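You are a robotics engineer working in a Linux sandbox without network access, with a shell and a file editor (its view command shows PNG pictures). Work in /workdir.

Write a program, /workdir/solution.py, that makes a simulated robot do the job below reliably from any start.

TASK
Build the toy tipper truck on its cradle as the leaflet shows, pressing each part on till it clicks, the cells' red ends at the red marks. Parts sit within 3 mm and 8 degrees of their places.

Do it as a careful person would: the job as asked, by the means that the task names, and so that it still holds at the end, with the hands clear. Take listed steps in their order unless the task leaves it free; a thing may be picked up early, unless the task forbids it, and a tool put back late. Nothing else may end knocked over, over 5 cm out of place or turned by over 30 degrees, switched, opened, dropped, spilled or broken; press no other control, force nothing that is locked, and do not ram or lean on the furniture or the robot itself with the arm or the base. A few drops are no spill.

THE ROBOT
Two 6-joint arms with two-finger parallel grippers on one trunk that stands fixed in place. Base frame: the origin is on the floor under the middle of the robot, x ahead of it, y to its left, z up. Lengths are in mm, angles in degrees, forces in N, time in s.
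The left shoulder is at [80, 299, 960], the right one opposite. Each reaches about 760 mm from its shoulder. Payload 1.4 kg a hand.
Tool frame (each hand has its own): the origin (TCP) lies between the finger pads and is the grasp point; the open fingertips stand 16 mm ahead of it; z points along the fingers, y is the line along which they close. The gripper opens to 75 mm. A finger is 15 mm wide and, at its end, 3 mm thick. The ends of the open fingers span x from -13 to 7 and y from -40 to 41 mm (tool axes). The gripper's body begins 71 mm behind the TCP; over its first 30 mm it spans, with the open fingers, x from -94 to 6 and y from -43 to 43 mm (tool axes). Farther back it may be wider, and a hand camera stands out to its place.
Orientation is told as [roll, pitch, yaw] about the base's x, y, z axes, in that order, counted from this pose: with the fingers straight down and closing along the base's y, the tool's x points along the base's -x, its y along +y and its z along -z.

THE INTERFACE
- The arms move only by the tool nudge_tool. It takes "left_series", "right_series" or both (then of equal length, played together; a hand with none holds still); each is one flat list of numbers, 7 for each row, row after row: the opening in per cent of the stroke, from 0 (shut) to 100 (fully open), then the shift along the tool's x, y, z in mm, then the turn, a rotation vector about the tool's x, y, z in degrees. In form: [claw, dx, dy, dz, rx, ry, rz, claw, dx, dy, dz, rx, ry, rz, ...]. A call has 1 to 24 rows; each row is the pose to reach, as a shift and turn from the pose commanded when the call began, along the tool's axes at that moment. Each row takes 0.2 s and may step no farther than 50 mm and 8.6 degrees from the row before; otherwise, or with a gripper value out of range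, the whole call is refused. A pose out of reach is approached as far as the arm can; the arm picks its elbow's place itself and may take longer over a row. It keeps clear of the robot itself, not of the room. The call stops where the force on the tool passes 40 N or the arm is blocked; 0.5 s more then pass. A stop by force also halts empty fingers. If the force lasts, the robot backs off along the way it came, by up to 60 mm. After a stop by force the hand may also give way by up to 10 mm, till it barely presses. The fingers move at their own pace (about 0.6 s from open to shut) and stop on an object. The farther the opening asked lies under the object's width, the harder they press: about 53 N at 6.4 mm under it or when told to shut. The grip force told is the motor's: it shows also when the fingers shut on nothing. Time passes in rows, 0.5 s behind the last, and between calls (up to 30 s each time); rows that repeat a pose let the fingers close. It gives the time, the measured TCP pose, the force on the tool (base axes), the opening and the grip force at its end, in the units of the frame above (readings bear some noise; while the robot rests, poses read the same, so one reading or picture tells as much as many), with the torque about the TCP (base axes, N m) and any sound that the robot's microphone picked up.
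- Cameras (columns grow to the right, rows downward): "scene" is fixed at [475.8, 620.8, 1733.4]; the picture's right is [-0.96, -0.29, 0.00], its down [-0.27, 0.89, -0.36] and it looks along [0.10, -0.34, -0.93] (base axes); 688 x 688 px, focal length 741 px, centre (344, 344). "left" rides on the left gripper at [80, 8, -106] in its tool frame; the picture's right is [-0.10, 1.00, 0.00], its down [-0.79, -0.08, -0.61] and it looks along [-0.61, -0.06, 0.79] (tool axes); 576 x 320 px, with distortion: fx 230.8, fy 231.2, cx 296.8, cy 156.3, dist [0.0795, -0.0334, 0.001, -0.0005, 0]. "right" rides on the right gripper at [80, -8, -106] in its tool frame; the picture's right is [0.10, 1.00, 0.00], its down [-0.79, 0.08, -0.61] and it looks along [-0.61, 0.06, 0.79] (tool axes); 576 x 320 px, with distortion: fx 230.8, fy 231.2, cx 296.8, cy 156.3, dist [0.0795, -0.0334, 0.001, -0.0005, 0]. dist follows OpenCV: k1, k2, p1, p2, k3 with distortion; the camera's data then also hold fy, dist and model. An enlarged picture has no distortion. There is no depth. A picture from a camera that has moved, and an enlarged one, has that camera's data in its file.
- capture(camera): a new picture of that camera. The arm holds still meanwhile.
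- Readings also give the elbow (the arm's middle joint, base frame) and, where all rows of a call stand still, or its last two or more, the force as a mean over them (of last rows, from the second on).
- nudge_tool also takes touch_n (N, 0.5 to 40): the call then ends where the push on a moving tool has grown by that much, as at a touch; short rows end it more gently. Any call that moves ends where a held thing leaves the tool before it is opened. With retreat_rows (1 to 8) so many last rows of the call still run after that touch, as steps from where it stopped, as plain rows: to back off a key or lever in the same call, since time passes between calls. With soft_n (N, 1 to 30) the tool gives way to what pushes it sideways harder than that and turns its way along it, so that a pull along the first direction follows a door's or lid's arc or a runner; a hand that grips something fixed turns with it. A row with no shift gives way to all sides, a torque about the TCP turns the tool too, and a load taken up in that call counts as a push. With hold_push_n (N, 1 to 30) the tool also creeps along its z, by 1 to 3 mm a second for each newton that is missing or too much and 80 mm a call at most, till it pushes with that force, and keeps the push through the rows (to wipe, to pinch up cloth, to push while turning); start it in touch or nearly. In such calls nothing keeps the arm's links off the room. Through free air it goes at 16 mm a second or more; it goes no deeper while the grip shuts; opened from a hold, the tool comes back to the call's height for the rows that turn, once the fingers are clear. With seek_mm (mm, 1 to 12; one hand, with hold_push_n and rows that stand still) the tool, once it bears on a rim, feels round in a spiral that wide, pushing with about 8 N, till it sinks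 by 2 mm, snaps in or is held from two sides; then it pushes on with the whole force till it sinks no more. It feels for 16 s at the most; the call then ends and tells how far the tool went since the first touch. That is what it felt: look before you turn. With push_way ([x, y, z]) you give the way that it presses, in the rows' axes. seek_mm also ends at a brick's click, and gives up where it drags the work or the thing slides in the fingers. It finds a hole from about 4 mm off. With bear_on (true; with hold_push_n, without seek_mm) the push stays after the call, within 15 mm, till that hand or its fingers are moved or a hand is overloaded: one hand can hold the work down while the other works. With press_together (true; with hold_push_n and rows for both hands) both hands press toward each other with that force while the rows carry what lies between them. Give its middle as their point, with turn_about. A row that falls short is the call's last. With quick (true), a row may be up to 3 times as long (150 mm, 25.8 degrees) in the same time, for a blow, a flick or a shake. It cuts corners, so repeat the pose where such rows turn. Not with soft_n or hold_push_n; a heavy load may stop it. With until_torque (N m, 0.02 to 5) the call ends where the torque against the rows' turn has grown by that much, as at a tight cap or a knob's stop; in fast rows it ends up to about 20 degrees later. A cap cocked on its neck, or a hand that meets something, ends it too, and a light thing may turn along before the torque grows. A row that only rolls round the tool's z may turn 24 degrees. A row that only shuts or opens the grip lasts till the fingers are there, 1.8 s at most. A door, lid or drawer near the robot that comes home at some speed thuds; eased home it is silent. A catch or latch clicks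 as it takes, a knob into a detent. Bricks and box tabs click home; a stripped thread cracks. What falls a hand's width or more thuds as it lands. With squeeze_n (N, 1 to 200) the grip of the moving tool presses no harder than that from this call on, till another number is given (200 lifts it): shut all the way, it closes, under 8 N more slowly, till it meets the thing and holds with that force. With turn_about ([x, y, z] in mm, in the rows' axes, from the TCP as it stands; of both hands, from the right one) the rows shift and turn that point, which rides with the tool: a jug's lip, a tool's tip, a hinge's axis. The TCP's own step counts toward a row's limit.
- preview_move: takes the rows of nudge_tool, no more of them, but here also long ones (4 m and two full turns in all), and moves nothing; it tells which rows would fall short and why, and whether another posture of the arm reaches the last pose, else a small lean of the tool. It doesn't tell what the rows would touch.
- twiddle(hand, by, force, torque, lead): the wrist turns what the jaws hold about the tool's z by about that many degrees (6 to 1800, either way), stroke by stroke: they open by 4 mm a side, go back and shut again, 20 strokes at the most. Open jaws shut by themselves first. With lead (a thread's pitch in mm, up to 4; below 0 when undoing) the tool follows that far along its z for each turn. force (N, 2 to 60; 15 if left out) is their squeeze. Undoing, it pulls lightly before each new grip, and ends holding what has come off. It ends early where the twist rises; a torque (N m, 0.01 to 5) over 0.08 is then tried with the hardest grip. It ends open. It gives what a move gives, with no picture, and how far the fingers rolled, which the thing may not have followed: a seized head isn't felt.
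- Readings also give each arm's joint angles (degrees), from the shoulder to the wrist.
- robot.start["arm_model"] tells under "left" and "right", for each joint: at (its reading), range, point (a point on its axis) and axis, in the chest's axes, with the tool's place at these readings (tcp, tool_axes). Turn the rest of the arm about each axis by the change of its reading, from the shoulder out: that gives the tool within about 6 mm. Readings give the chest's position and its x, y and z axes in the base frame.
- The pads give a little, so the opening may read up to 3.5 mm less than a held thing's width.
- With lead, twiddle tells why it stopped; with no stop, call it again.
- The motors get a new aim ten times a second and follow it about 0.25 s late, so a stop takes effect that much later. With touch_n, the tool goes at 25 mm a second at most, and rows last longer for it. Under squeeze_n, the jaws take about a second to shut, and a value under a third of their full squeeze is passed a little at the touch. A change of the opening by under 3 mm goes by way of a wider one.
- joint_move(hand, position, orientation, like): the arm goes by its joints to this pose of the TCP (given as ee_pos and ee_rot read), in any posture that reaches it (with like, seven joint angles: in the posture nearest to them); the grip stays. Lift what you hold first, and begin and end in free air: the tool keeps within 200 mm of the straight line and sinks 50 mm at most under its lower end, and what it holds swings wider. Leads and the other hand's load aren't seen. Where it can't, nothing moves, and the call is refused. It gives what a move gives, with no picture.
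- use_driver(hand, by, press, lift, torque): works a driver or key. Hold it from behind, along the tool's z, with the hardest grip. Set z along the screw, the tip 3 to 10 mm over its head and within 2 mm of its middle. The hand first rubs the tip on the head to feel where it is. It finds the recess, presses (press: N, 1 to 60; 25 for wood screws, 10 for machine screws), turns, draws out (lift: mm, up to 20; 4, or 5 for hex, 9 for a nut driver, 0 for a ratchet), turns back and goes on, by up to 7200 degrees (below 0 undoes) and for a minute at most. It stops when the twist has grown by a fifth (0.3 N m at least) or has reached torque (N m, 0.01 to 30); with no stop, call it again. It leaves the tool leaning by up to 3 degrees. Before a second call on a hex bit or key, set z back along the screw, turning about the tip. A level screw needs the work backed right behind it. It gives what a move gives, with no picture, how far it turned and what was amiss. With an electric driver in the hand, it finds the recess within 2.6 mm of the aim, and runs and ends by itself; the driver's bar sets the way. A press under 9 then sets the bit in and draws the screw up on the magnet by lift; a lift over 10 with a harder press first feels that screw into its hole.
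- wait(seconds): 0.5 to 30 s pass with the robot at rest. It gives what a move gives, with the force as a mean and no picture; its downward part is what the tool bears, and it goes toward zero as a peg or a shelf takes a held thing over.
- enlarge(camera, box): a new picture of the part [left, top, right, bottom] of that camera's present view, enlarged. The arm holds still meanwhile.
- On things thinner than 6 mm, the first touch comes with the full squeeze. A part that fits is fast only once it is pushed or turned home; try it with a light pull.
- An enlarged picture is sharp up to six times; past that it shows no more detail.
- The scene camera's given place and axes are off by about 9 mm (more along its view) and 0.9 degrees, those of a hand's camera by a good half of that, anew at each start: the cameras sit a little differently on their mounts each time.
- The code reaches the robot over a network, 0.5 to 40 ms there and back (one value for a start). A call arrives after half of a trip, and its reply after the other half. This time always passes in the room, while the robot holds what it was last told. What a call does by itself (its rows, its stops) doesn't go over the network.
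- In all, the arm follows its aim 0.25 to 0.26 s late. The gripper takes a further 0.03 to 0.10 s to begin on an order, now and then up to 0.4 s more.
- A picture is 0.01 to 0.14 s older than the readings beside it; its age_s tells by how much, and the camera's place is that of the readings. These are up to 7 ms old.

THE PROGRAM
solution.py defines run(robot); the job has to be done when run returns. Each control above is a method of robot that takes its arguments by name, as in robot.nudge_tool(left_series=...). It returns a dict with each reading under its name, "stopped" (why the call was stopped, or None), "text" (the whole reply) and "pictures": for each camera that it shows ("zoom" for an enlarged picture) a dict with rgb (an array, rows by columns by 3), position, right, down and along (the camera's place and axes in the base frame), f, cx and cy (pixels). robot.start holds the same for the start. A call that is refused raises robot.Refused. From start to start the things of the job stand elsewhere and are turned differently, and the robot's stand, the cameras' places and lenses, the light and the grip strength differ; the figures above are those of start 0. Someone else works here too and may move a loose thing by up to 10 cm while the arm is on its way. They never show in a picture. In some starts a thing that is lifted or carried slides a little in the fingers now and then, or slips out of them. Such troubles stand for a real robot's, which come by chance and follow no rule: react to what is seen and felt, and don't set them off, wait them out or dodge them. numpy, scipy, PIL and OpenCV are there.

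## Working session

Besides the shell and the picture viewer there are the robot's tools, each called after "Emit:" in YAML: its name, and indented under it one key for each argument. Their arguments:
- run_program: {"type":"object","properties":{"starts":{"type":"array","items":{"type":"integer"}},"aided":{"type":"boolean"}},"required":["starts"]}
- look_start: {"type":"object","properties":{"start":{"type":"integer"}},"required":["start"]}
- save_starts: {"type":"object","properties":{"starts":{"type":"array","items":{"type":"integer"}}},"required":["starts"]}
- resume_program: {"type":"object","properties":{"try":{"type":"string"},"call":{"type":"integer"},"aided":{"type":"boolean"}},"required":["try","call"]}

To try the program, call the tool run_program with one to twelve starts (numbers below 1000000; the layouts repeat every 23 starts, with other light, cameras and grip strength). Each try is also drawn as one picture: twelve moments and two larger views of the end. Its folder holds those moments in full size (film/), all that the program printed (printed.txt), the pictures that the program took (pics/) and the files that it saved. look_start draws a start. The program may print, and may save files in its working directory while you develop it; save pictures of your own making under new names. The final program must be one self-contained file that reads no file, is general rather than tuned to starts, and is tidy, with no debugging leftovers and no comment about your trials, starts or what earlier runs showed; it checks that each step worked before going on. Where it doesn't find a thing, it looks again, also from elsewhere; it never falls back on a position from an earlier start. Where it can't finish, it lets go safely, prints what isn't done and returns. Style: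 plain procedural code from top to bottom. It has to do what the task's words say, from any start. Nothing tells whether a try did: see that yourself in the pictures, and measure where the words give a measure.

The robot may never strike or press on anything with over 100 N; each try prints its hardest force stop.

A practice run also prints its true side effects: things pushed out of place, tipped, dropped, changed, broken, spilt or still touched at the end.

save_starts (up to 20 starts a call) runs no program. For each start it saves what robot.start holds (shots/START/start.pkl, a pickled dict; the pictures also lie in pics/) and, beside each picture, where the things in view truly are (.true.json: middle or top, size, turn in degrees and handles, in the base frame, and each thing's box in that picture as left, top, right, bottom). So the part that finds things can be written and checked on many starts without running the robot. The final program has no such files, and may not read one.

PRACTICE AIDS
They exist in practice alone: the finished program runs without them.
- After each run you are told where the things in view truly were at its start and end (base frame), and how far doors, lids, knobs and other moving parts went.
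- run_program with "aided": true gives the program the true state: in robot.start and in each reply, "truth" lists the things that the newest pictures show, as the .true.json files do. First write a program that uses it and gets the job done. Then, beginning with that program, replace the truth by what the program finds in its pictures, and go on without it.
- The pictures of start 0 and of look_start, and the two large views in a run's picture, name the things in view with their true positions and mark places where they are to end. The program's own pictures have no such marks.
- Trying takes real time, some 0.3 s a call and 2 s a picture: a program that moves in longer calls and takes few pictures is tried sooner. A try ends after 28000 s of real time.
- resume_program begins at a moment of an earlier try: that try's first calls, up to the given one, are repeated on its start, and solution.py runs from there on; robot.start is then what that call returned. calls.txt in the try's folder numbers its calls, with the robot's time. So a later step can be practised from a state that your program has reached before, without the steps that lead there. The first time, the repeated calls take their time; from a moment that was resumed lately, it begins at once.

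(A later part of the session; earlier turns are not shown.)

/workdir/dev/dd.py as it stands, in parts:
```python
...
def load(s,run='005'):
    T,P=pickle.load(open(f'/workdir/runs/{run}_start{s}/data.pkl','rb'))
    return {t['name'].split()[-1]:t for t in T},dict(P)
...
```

```bash
cd /workdir/dev; cat pm.py | tail -40; echo -----; cat h5.py; echo ----; cat ../shots/0/pics/000_scene.true.json | head -c 3000; ls ../runs/005_start0 ../runs/005_start0/pics ../runs/006_start0/pics; ls ../v | head -80
```

```text
def chassis(p):
    def wall(a,b,ca,cb): return prism(1,p.wi,p.W,[(a,p.fl),(a,p.wh-4.5*ca-.01),(a+p.sc*ca+.01,p.wh),(b-p.sc*cb-.01,p.wh),(b,p.wh-4.5*cb-.01),(b,p.fl)])
    s=[box(-p.L,p.L,-p.W,p.W,0,p.fl),box(-p.L,-p.ew,-p.wi,p.wi,p.fl,p.eh),box(p.ew,p.L,-p.wi,p.wi,p.fl,p.eh),box(p.L,p.bx,-p.bw,p.bw,p.bz0,p.bz1,1)]
    s+=mirrored(wall(-p.L,p.xr-p.sg,0,1),wall(p.xr+p.sg,p.m0,1,0),wall(p.m1,p.xf-p.sg,0,1),wall(p.xf+p.sg,p.L,1,0),box(p.m0,p.m1,p.wi,p.W,p.fl,p.wl),
       box(p.xr-p.sg,p.xr+p.sg,p.wi,p.W,p.fl,p.sb),box(p.xf-p.sg,p.xf+p.sg,p.wi,p.W,p.fl,p.sb),box(p.cx0,p.cx1,p.cy-p.cbw,p.cy+p.cbw,p.fl,p.cbh))
    for x,y,h,g in((p.p1,0,p.prh,p.grh),(p.p2,p.p2y,p.prh,p.grh),(p.p2,-p.p2y,p.prh,p.grh),(p.p3,0,p.pfh,p.gfh),(p.p4,0,p.pfh,p.gfh)):
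        s+=[round_bar(2,(x,y),(p.fl,p.pr),(h,p.pr)),round_bar(2,(x,y),(h,p.gr),(g-1,p.gr),(g,p.gr-1))]
    s+=[box(p.b0,p.b1,-p.bwy,p.bwy,p.fl,p.bh),box(p.b2,p.b3,-p.bwy,p.bwy,p.fl,p.bh)]
    s+=[box(p.b0-.3,p.b1+.3,p.cy-p.rm,p.cy+p.rm,p.bh,p.bh+.3),box(p.b2-.3,p.b3+.3,-p.cy-p.rm,-p.cy+p.rm,p.bh,p.bh+.3)]
    for x,y in((p.kx0,p.cy),(p.kx1,-p.cy)): s+=[box(x-3.5,x+3.5,y-.6,y+.6,p.cbh,p.cbh+.2),box(x-.6,x+.6,y-3.5,y+3.5,p.cbh,p.cbh+.2)]
    return s
def gearbox(p):
    def mot(a,b):
        m=round_bar(0,(0,p.mz),(a,p.mr),(b,p.mr));m[:,2]=m[:,2].clip(p.mz-p.mf,p.mz+p.mf);return m
    return [box(p.gx0,p.gx1,-p.gw,p.gw,0,p.gh,p.gb),box(p.gx1,p.gf,-p.gfw,p.gfw,0,p.gfh2),round_bar(1,(0,p.rz),(-p.gw-.4,4),(p.gw+.4,4)),mot(p.gx1,p.mc),mot(p.mc,p.mx),round_bar(1,(0,p.rz),(-p.rl,p.rr),(p.rl,p.rr))]
def axle(p): return [box(-p.ax,p.ax,-p.aw,p.aw,0,p.ah,p.ab),round_bar(1,(0,p.arz),(-p.arl,p.rr),(p.arl,p.rr))]
def cover(p): return [box(-p.vl,p.vl,-p.vw,p.vw,p.vh-2,p.vh)]+mirrored(box(-p.vl,p.vl,p.vi,p.vw,p.vs,p.vh-2),box(-p.vt,p.vt,p.vt0,p.vt1,0,p.vh-2))
def cab(p):
    return [prism(1,-p.kw,p.kw,[(p.k0,p.kz),(p.k0,p.kh),(p.kx,p.kh),(p.k1,p.km),(p.k1,p.kz)]),round_bar(2,(p.kp,0),(p.kh,p.kpr),(p.kph-1,p.kpr),(p.kph,p.kpr-1)),round_bar(2,(p.ksx,0),(0,4),(p.kz,4))]+mirrored(box(p.k0,p.k1,p.ki,p.kw,0,p.kz),prism(1,p.kw,p.kw+.2,[(p.w0,p.wz0),(p.w0,p.wz1),(p.w2,p.wz1),(p.w1,p.wz0)]))
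def bed(p):
    return [box(-p.dl,p.dl,-p.dw,p.dw,p.dz,p.df),box(p.dfi,p.dl,-p.di,p.di,p.df,p.dh1),box(p.dr,p.dri,-p.di,p.di,p.df,p.dh0)]+mirrored(prism(1,p.di,p.dw,[(-p.dl,p.df),(-p.dl,p.dh0),(p.dk,p.dh1),(p.dl,p.dh1),(p.dl,p.df)]))
def beacon(p): return [round_bar(2,(0,0),(0,p.nr),(p.nm,p.nr),(p.nh,p.nr2))]
def wheel(p): return [round_bar(1,(0,0),(-p.ww,p.wr),(p.ww,p.wr)),round_bar(1,(0,0),(-p.ww-.1,p.hr),(p.ww+.1,p.hr))]
def cell(p): return [round_bar(0,(0,0),(-p.el,p.er),(p.eb,p.er)),round_bar(0,(0,0),(p.eb,p.er),(p.el,p.er))]
M=dict(fixed=fixed,chassis=chassis,gearbox=gearbox,axle=axle,cover=cover,cab=cab,bed=bed,beacon=beacon,wheel=wheel,cell=cell)

def finger_solids(w):
    tip=[(6.5,-0.1,16),(6.5,2.9,16),(-6.5,-0.1,14.5),(-6.5,2.4,14.5)]
    knee=[(6.9,0.8,-11.3),(6.9,7.45,-11.3),(-29.1,0.8,-11.3),(-29.1,3.8,-11.3)]
    root=[(7,3.15,-49.2),(7,23.25,-49.2),(-62.3,3.15,-49.2),(-62.3,6.2,-49.2)]
    return mirrored(np.array(tip+knee)+[0,w/2,0],np.array(knee+root)+[0,w/2,0])
def hand_solids(w):
    return [s for s in finger_solids(w)]+mirrored(box(-65,7.5,w/2+2,w/2+27,-70,-49))+[box(-94,8,-65,65,-120,-60)]
def own(px,nr,m):
    an=np.arctan2(nr[:,1],nr[:,0]);o=np.c_[4*np.cos(2*an),4*np.sin(2*an)];hit=px+nr*m[:,None]
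    d,i=cKDTree(np.c_[px,2*o]).query(np.c_[hit,2*o],k=4,distance_upper_bound=12);i=np.minimum(i,len(px)-1)
    dv=hit[:,None]-px[i];dn=abs((dv*nr[i]).sum(2));dt=np.sqrt(np.maximum((dv**2).sum(2)-dn**2,0));dn[(dt>2.6)|~np.isfinite(d)|(abs((nr[i]*nr[:,None]).sum(2))<.95)]=99
    return abs(m)<=dn.min(1)+.3
def tool(r): return shift(*r['left_ee_pos'])@turn(*r['left_ee_rot'])@turn(y=180)
WB=shift(601,175.3,748)@turn(z=-135)
-----
from dd import *
from pm import *
from kin0 import Kin
from scipy.optimize import least_squares
np.set_printoptions(suppress=True,precision=2,linewidth=200)
for s in (0,1,2,10):
    log,st=pickle.load(open(f'/workdir/runs/006_start{s}/data.pkl','rb'));K=Kin(st,'left');H=pickle.load(open(f'h{s}.pkl','rb'))
    rows=[]
    for k,T,Tt,sh in H:
        q=np.array(log[k][2]['left_joint angles'])[[0,1,3,4,5,6]];p,R,J=K.fk(q)
        qp=np.array(log[k-1][2]['left_joint angles'])[[0,1,3,4,5,6]]
        qc,_=K.ik(log[k][3],log[k][4],q)
        A=WB@T;B=WB@Tt;e=np.r_[(B-A)[:3,3],to_six(B@inv(A))[3:]];J=J.copy();J[:3]*=np.pi/180
        dq=np.linalg.solve(J,e);rows.append((k,q,J,e,q-qc,A))
        if s==0: print(k,log[k][0],q.round(0),'dq',dq,'lag',q-qc)
    def res(x,back):
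        o=[]
        for k,q,J,e,lag,A in rows:
            sg=np.tanh((lag-[0,.3,0,0,0,0])/[.08,.3,.2,.1,.1,.1])
            m=J@(x[:6]+back*x[16:22]*sg)+np.r_[x[6:9]+np.cross([0,0,np.radians(x[9])],A[:3,3]-WB[:3,3]),0,0,x[9]]+np.r_[A[:3,:3]@x[10:13],A[:3,:3]@x[13:16]]
            o.append((e-m)*[1,1,1,3,3,3])
        return np.r_[np.ravel(o),x[:6]*.3,x[6:9]*.1,x[9]*3,x[10:13]*.3,x[13:16],x[16:]*.3]
    for back in (0,1):
        r=least_squares(res,np.zeros(22),args=(back,),loss='soft_l1');o=r.fun[:6*len(rows)].reshape(-1,6)/[1,1,1,3,3,3]
        print(s,'off',r.x[:6],'W',r.x[6:10],'he',r.x[10:16],'bl',r.x[16:],'rms',np.median(abs(o),0)*1.48)
----
{"time_s": 0.0, "things": [{"name": "truck chassis", "centre": [546.0, 263.0, 765.0], "size": [186.0, 58.0, 34.0], "yaw": -135.0, "tilt": 0, "foot_top_z": [748.0, 782.0], "box": [303, 305, 438, 400]}, {"name": "drive gearbox", "centre": [512.0, 330.0, 759.0], "size": [49.0, 58.0, 23.0], "yaw": -40.0, "tilt": 0, "foot_top_z": [748.0, 771.0], "box": [362, 385, 410, 426]}, {"name": "front axle", "centre": [423.0, 254.0, 755.0], "size": [16.0, 58.0, 14.0], "yaw": -51.0, "tilt": 0, "foot_top_z": [748.0, 762.0], "box": [431, 360, 482, 382]}, {"name": "truck wheel", "centre": [439.0, 73.0, 776.0], "size": [44.0, 44.0, 16.0], "yaw": -135.0, "tilt": 88, "foot_top_z": [754.0, 798.0], "box": [462, 237, 494, 265]}, {"name": "truck wheel", "centre": [382.0, 17.0, 776.0], "size": [44.0, 44.0, 16.0], "yaw": -135.0, "tilt": 88, "foot_top_z": [754.0, 798.0], "box": [508, 214, 540, 242]}, {"name": "truck wheel", "centre": [482.0, 30.0, 776.0], "size": [44.0, 44.0, 16.0], "yaw": -135.0, "tilt": 88, "foot_top_z": [754.0, 798.0], "box": [440, 205, 472, 232]}, {"name": "truck wheel", "centre": [425.0, -26.0, 776.0], "size": [44.0, 44.0, 16.0], "yaw":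 -135.0, "tilt": 88, "foot_top_z": [754.0, 798.0], "box": [486, 183, 517, 210]}, {"name": "pen cell", "centre": [365.0, 169.0, 761.0], "size": [50.0, 14.0, 14.0], "yaw": -135.0, "tilt": 2, "foot_top_z": [754.0, 768.0], "box": [494, 315, 528, 338]}, {"name": "pen cell", "centre": [393.0, 142.0, 761.0], "size": [50.0, 14.0, 14.0], "yaw": -135.0, "tilt": 2, "foot_top_z": [754.0, 768.0], "box": [479, 293, 513, 316]}, {"name": "battery cover", "centre": [600.0, 417.0, 758.0], "size": [58.0, 54.0, 20.0], "yaw": -133.0, "tilt": 0, "foot_top_z": [748.0, 767.0], "box": [271, 415, 329, 473]}, {"name": "truck cab", "centre": [681.0, 368.0, 776.0], "size": [48.0, 52.0, 56.0], "yaw": -128.0, "tilt": 0, "foot_top_z": [748.0, 804.0], "box": [227, 364, 281, 420]}, {"name": "roof beacon", "centre": [770.0, 439.0, 756.0], "size": [16.0, 16.0, 17.0], "yaw": -136.0, "tilt": 0, "foot_top_z": [748.0, 765.0], "box": [170, 418, 183, 432]}, {"name": "tipper bed", "centre": [786.0, 354.0, 769.0], "size": [122.0, 58.0, 42.0], "yaw": -135.0, "tilt": 0, "foot_top_z": [748.0, 790.0], "box": [136, 319, 236, 402]}]}../runs/005_start0:
calls.txt
data.pkl
film
film.png
pics
printed.txt
solution.py

../runs/005_start0/pics:
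000_left.json
000_left.png
000_right.json
000_right.png
000_scene.json
000_scene.png
002_scene.json
002_scene.png
003_zoom.json
003_zoom.png
004_zoom.json
004_zoom.png
005_zoom.json
005_zoom.png
006_zoom.json
006_zoom.png
007_zoom.json
007_zoom.png
008_zoom.json
008_zoom.png
009_zoom.json
009_zoom.png
010_zoom.json
010_zoom.png
011_zoom.json
011_zoom.png
012_zoom.json
012_zoom.png
013_zoom.json
013_zoom.png
014_zoom.json
014_zoom.png
015_zoom.json
015_zoom.png
016_zoom.json
016_zoom.png

../runs/006_start0/pics:
000_left.json
000_left.png
000_right.json
000_right.png
000_scene.json
000_scene.png
005_zoom.json
005_zoom.png
006_zoom.json
006_zoom.png
008_zoom.json
008_zoom.png
009_zoom.json
009_zoom.png
011_zoom.json
011_zoom.png
012_zoom.json
012_zoom.png
015_zoom.json
015_zoom.png
016_zoom.json
016_zoom.png
018_zoom.json
018_zoom.png
020_zoom.json
020_zoom.png
022_zoom.json
022_zoom.png
024_zoom.json
024_zoom.png
027_zoom.json
027_zoom.png
029_zoom.json
029_zoom.png
031_zoom.json
031_zoom.png
033_zoom.json
033_zoom.png
036_zoom.json
036_zoom.png
038_zoom.json
038_zoom.png
040_zoom.json
040_zoom.png
042_zoom.json
042_zoom.png
044_zoom.json
044_zoom.png
047_zoom.json
047_zoom.png
049_zoom.json
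049_zoom.png
051_zoom.json
051_zoom.png
053_zoom.json
053_zoom.png
056_zoom.json
056_zoom.png
058_zoom.json
058_zoom.png
061_zoom.json
061_zoom.png
063_zoom.json
063_zoom.png
065_zoom.json
065_zoom.png
068_zoom.json
068_zoom.png
070_zoom.json
070_zoom.png
073_zoom.json
073_zoom.png
075_zoom.json
075_zoom.png
081_zoom.json
081_zoom.png
084_zoom.json
084_zoom.png
087_zoom.json
087_zoom.png
091_zoom.json
091_zoom.png
094_zoom.json
094_zoom.png
098_zoom.json
098_zoom.png
101_zoom.json
101_zoom.png
104_zoom.json
104_zoom.png
108_zoom.json
108_zoom.png
111_zoom.json
111_zoom.png
114_zoom.json
114_zoom.png
117_zoom.json
117_zoom.png
a.png
b.png
c.png
d.png
```

```bash
cd /workdir; cat runs/005_start0/solution.py | tail -30; cat runs/005_start0/calls.txt | head -20; cat mont.py; cat dev/e2.py | tail -30
```

```text
            a,B,J=s.fk(q)
            e=np.r_[p-a,Rot.from_matrix(R@B.T).as_rotvec()*200]
            if np.linalg.norm(e)<0.02: break
            J=J.copy();J[3:]*=200
            dq=np.degrees(np.linalg.solve(J.T@J+np.eye(6)*20,J.T@e))
            dq*=min(1,15/np.abs(dq).max())
            q=np.clip(q+dq,s.rng[:,0],s.rng[:,1])
        return q,np.linalg.norm(e)
def run(robot):
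    L=Arm(robot,'left');K=Kin(robot.start,'left')
    log=[]
    L.go([150,520,1000],rpy(0,0,60))
    r=robot.capture(camera='scene');c=r['pictures']['scene'];T=r['truth']
    log.append(('scene',r))
    def pr(p):
        d=np.array(p)-c['position'];z=d@c['along']
        return c['cx']+c['f']*(d@c['right'])/z,c['cy']+c['f']*(d@c['down'])/z,c['f']/z
    u=np.array([-.7071,-.7071,0])
    items=[('all',[570,220,760],620),('cradle',[603,172,775],280),('rack',[432,23,765],200),('cells',[379,155,760],130),('leaflet',[748,79,881],520)]
    for t in T:
        n=t['name'].split()[-1]
        if n=='chassis':
            items+=[(n,t['centre'],230),(n+'F',t['centre']+50*u,135),(n+'R',t['centre']-50*u,135)]
        elif n in('gearbox','axle','cover','cab','beacon'): items.append((n,t['centre'],130))
        elif n=='bed': items.append((n,t['centre'],170))
    for n,p,w in items:
        x,y,s=pr(p);h=max(57.5,w*s/2)
        x=np.clip(x,h,688-h);y=np.clip(y,h,688-h)
        log.append((n,robot.enlarge(camera='scene',box=[int(x-h),int(y-h),int(x+h),int(y+h)])))
    pickle.dump((T,[(n,list(r['pictures'].values())[0]) for n,r in log]),open('data.pkl','wb'))
1 2.4 s nudge_tool
2 2.4 s capture
3 2.5 s enlarge
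4 2.5 s enlarge
5 2.6 s enlarge
6 2.6 s enlarge
7 2.6 s enlarge
8 2.7 s enlarge
9 2.7 s enlarge
10 2.8 s enlarge
11 2.8 s enlarge
12 2.9 s enlarge
13 2.9 s enlarge
14 2.9 s enlarge
15 3.0 s enlarge
16 3.0 s enlarge
import sys
from PIL import Image
def mont(files,out,cols,scale=1.0):
    ims=[Image.open(f).convert('RGB') for f in files]
    ims=[i.resize((int(i.width*scale),int(i.height*scale)),Image.LANCZOS) for i in ims]
    w=max(i.width for i in ims);h=max(i.height for i in ims)
    rows=(len(ims)+cols-1)//cols
    M=Image.new('RGB',(w*cols,h*rows))
    for k,i in enumerate(ims): M.paste(i,((k%cols)*w,(k//cols)*h))
    M.save(out)
if __name__=='__main__':
    mont(sys.argv[4:],sys.argv[1],int(sys.argv[2]),float(sys.argv[3]))
        r=robot.nudge_tool(left_series=[float(x) for row in rows for x in row],**kw)
        q=rd(r);dq=q-S['q'];dc=path[-1]-S['c'];S['z']=np.clip(S['z']+(dc-dq)/PLAY,-1,1)
        log.append((tag,path[-1],q,{k:v for k,v in r.items() if k!='pictures'}));S['q']=q;S['c']=path[-1];return r
    def P(x,y,z,yaw,t): return shift(*apply(WB,[x,y,z]))@turn(0,-t,yaw)@turn(y=180)
    def go(goal,tag='go'):
        a=forward(m,S['c'])[0];d=to_six(inv(a)@goal);n=int(max(np.linalg.norm(d[:3])/35,np.linalg.norm(d[3:])/7))+1;c=S['c'];path=[]
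        for k in range(1,n+1): c=solve(m,a@from_six(d*k/n),c);path.append(c)
        return send(path,tag)
    def fine(goal,tag,n=2):
        qg=solve(m,goal,S['q']);dq=qg-S['q'];s=np.where(abs(dq)>.03,np.sign(dq),S['z']);c0=S['c']+PLAY*(s-S['z'])
        send([c0+dq*k/n for k in range(1,n+1)],tag);print(tag,gap(goal,forward(m,S['q'])[0]),'lag',S['q']-S['c'])
    go(P(40,-60,190,-20,15));go(P(0,0,110,45,35))

    go(P(30,0,100,45,35));rng=np.random.default_rng(0)
    for i in range(6): send([S['c']],'zero')
    for i in range(10): send([S['c']+rng.normal(size=6)*.001],'tiny')
    for i in range(10): send([S['c']+[0,(-1)**i*.3,0,0,0,0]],'j2')
    for i in range(10): send([S['c']+[0,(-1)**i*.3,0,0,0,0]]*4,'j2hold')
    def line(a,b,n,tag,hold=0):
        c=S['c'];path=[]
        for k in range(1,n+1): c=solve(m,P(*(np.array(a)+(np.array(b)-a)*k/n),45,35),c);path.append(c)
        send(path+path[-1:]*hold,tag)
    for n,hold in((2,0),(2,4),(8,0),(20,0)):
        for i in range(4):
            line([30,0,100],[30,0,130],2,'up');line([30,0,130],[30,0,100],n,f'down{n}_{hold}',hold)
    for i in range(15): line([30,0,100-i],[30,0,99-i],1,'inch')
    pickle.dump((log,m),open('data.pkl','wb'))
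    for l in log:
        r=l[3];q=np.array(r['left_joint angles'])[JOINTS]
        if l[0]!='up':print(l[0],r['clock'],q-l[1],apply(inv(WB),r['left_ee_pos']),r['left_ee_rot'])
```

View /workdir/runs/005_start0/pics/003_zoom.png

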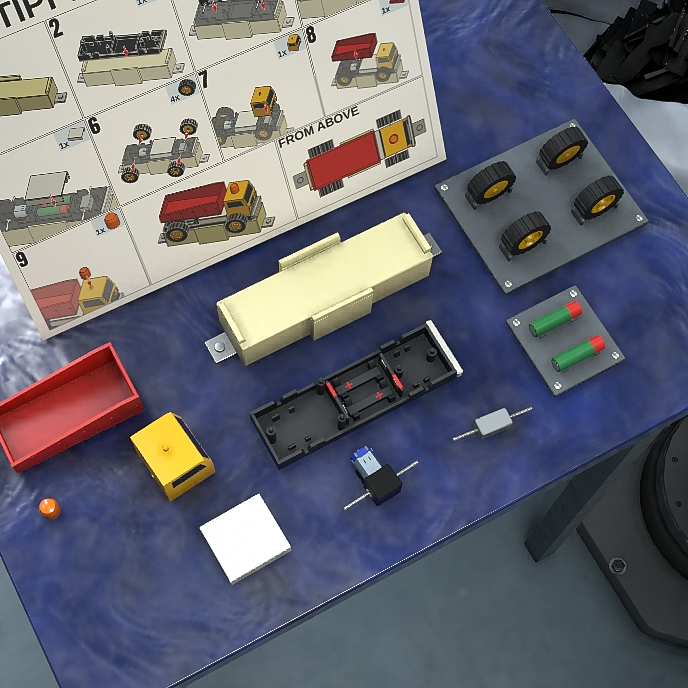

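```bash
cd /workdir; cat runs/006_start0/pics/000_left.json; echo; for k in 005 006 018 020; do cat runs/006_start0/pics/${k}_zoom.json; echo; done; python3 -c "
import pickle
s=pickle.load(open('shots/0/start.pkl','rb'));print(s['arm_model']['left']);print([k for k in s]);print({k:v for k,v in s['pictures']['left'].items() if k!='rgb'})
log,m=pickle.load(open('runs/007_start0/data.pkl','rb'));print(log[-3][3]['text']);print(log[-3][3].keys())"; sed -n 1,12p dev/pm.py | cut -c1-900
```

```text
{"position": [193.1, 293.3, 1133.1], "right": [0.0963, 0.9953, 0.0049], "down": [0.7883, -0.0793, 0.6102], "along": [0.6077, -0.0549, -0.7923], "f": 230.8, "cx": 296.8, "cy": 156.3, "fy": 231.2, "dist": [0.0795, -0.0334, 0.001, -0.0005, 0], "model": "radial", "age_s": 0.04}
{"position": [500.1, 256.6, 924.2], "right": [0.7511, 0.6576, 0.0574], "down": [0.1052, -0.2051, 0.9731], "along": [0.6517, -0.7249, -0.2232], "f": 237.0, "cx": 297.5, "cy": 156.8, "age_s": 0.025}
{"position": [500.1, 256.6, 924.2], "right": [0.7511, 0.6576, 0.0574], "down": [0.1052, -0.2051, 0.9731], "along": [0.6517, -0.7249, -0.2232], "f": 556.1, "cx": 303.2, "cy": 134.9, "age_s": 0.021}
{"position": [498.2, 260.9, 912.4], "right": [0.7565, 0.6518, 0.054], "down": [0.2, -0.3093, 0.9297], "along": [0.6227, -0.6925, -0.3644], "f": 237.0, "cx": 297.5, "cy": 156.8, "age_s": 0.022}
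{"position": [535.0, 307.1, 877.1], "right": [0.7518, 0.6567, 0.0601], "down": [0.1215, -0.2275, 0.9661], "along": [0.6482, -0.719, -0.2508], "f": 237.0, "cx": 297.5, "cy": 156.8, "age_s": 0.043}
{'at': [3.29, -2.44, 0.0, 96.31, 86.22, 90.31, 3.29], 'range': [[-148.0, 173.0], [-88.0, 118.0], [0.0, 0.0], [2.0, 175.0], [-88.0, 88.0], [2.0, 178.0], [-118.0, 118.0]], 'point': [[60.0, 300.0, -40.9], [80.0, 298.8, 0.0], [80.0, 298.8, 0.0], [68.7, 299.5, 263.8], [316.8, 285.2, 307.1], [356.1, 283.0, 233.0], [316.6, 285.4, 197.8]], 'axis': [[0.0, 0.0, -1.0], [0.0574, 0.9984, 0.0], [0.0, 0.0, 0.0], [0.0574, 0.9984, 0.0], [0.0574, 0.9984, 0.0], [0.9984, -0.0574, -0.0016], [0.0013, -0.0055, 1.0]], 'slides': [False, False, False, False, False, False, False], 'tcp': [272.5, 286.2, 66.9], 'tool_axes': [[-1.0, 0.0, 0.0013], [0.0, 1.0, 0.0055], [-0.0013, 0.0055, -1.0]]}
['stopped', 'text', 'clock', 'left_ee_pos', 'left_ee_rot', 'left_wrist_force', 'left_wrist_torque', 'left_width', 'left_grip_force', 'left_joint angles', 'left_elbow', 'right_ee_pos', 'right_ee_rot', 'right_wrist_force', 'right_wrist_torque', 'right_width', 'right_grip_force', 'right_joint angles', 'right_elbow', 'chest position', 'chest axes', 'pictures', 'arm_model']
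{'position': array([ 193.1,  293.3, 1133.1]), 'right': array([0.0963, 0.9953, 0.0049]), 'down': array([ 0.7883, -0.0793,  0.6102]), 'along': array([ 0.6077, -0.0549, -0.7923]), 'f': 230.8, 'cx': 296.8, 'cy': 156.3, 'fy': 231.2, 'dist': array([ 0.0795, -0.0334,  0.001 , -0.0005,  0.    ]), 'model': 'radial', 'age_s': 0.04}
clock: 153.1
left_ee_pos: [603.1, 173.4, 801.9]
left_ee_rot: [0.0, -36.9, 44.1]
left_wrist_force: [-7.8, -0.9, 13.8]
left_wrist_torque: [0.01, 0.05, 0.08]
left_width: 0.2
left_grip_force: 40.9
left_joint angles: [19.1, 62.7, 0.0, 52.4, 46.2, 122.4, 57.7]
left_elbow: [301.4, 218.6, 1080.6]
right_ee_pos: [272.3, -17.7, 982.7]
right_ee_rot: [0.5, 0.0, 0.1]
right_wrist_force: [-0.5, -0.6, 0.5]
right_wrist_torque: [0.03, -0.01, 0.03]
right_width: 75.1
right_grip_force: 0.0
right_joint angles: [47.6, 24.2, 0.0, 74.5, 80.9, 89.7, 47.6]
right_elbow: [144.0, -206.5, 1199.9]
left joints allow a turn about the tool's z of: [180.0, -60.0]
chest position: [-0.6, 0.0, 960.0]
chest axes: [[1.0, 0.0, 0.0005], [0.0, 1.0, 0.0001], [-0.0005, -0.0001, 1.0]]
dict_keys(['stopped', 'text', 'clock', 'left_ee_pos', 'left_ee_rot', 'left_wrist_force', 'left_wrist_torque', 'left_width', 'left_grip_force', 'left_joint angles', 'left_elbow', 'right_ee_pos', 'right_ee_rot', 'right_wrist_force', 'right_wrist_torque', 'right_width', 'right_grip_force', 'right_joint angles', 'right_elbow', "left joints allow a turn about the tool's z of", 'chest position', 'chest axes'])
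from geo import *
class PD(dict):
    __getattr__=dict.__getitem__
P0=PD(
 cl=96,cw=25,ch=40,cb=1.2,el0=91,el1=96,elw=20,elh=46,elc=2,sl=30,sw1=31,sw0=27,slh=46,tb=118,tbw=11,tbh=2,
 rx0=152,rx1=320,ry0=-72,ry1=58,rh=4,px0=136,px1=212,py0=-181,py1=-98,ph=4,
 L=90,W=26,wi=23,fl=2.5,wh=16,wl=11,xr=-62,xf=59,sg=2,sc=1.5,sb=7,m0=-43,m1=41,ew=87,eh=16,bx=96,bw=29,bz0=8,bz1=16,
 p1=-81,p2=-23,p2y=19,p3=45,p4=78,pr=4,gr=2,prh=28,pfh=17,grh=34,gfh=23,b0=-18.5,b1=-16,b2=36,b3=38.5,bwy=19,bh=20,cy=10.5,rm=7,cx0=-11,cx1=31,cbw=4,cbh=6,kx0=1,kx1=19,
 gx0=-11,gx1=11,gw=12,gh=23,gb=1,gf=25,gfw=10,gfh2=2.5,mx=37,mc=32,mz=13,mr=10,mf=7.5,rl=40,rz=7.5,rr=1.5,
 ax=8,aw=15,ah=14,ab=1,arl=40,arz=7.5,
 vl=29,vw=27,vh=19.5,vs=9,vi=24.5,vt=22,vt0=20,vt1=22,
 k0=-23,k1=23,kw=26,kz=6,kh=50,kx=15,km=32,ki=23.5,kp=-5,kpr=2.5,kph=56,w0=-19,w1=16,w2=11,wz0=34,wz1=47,ksx=-17,
```

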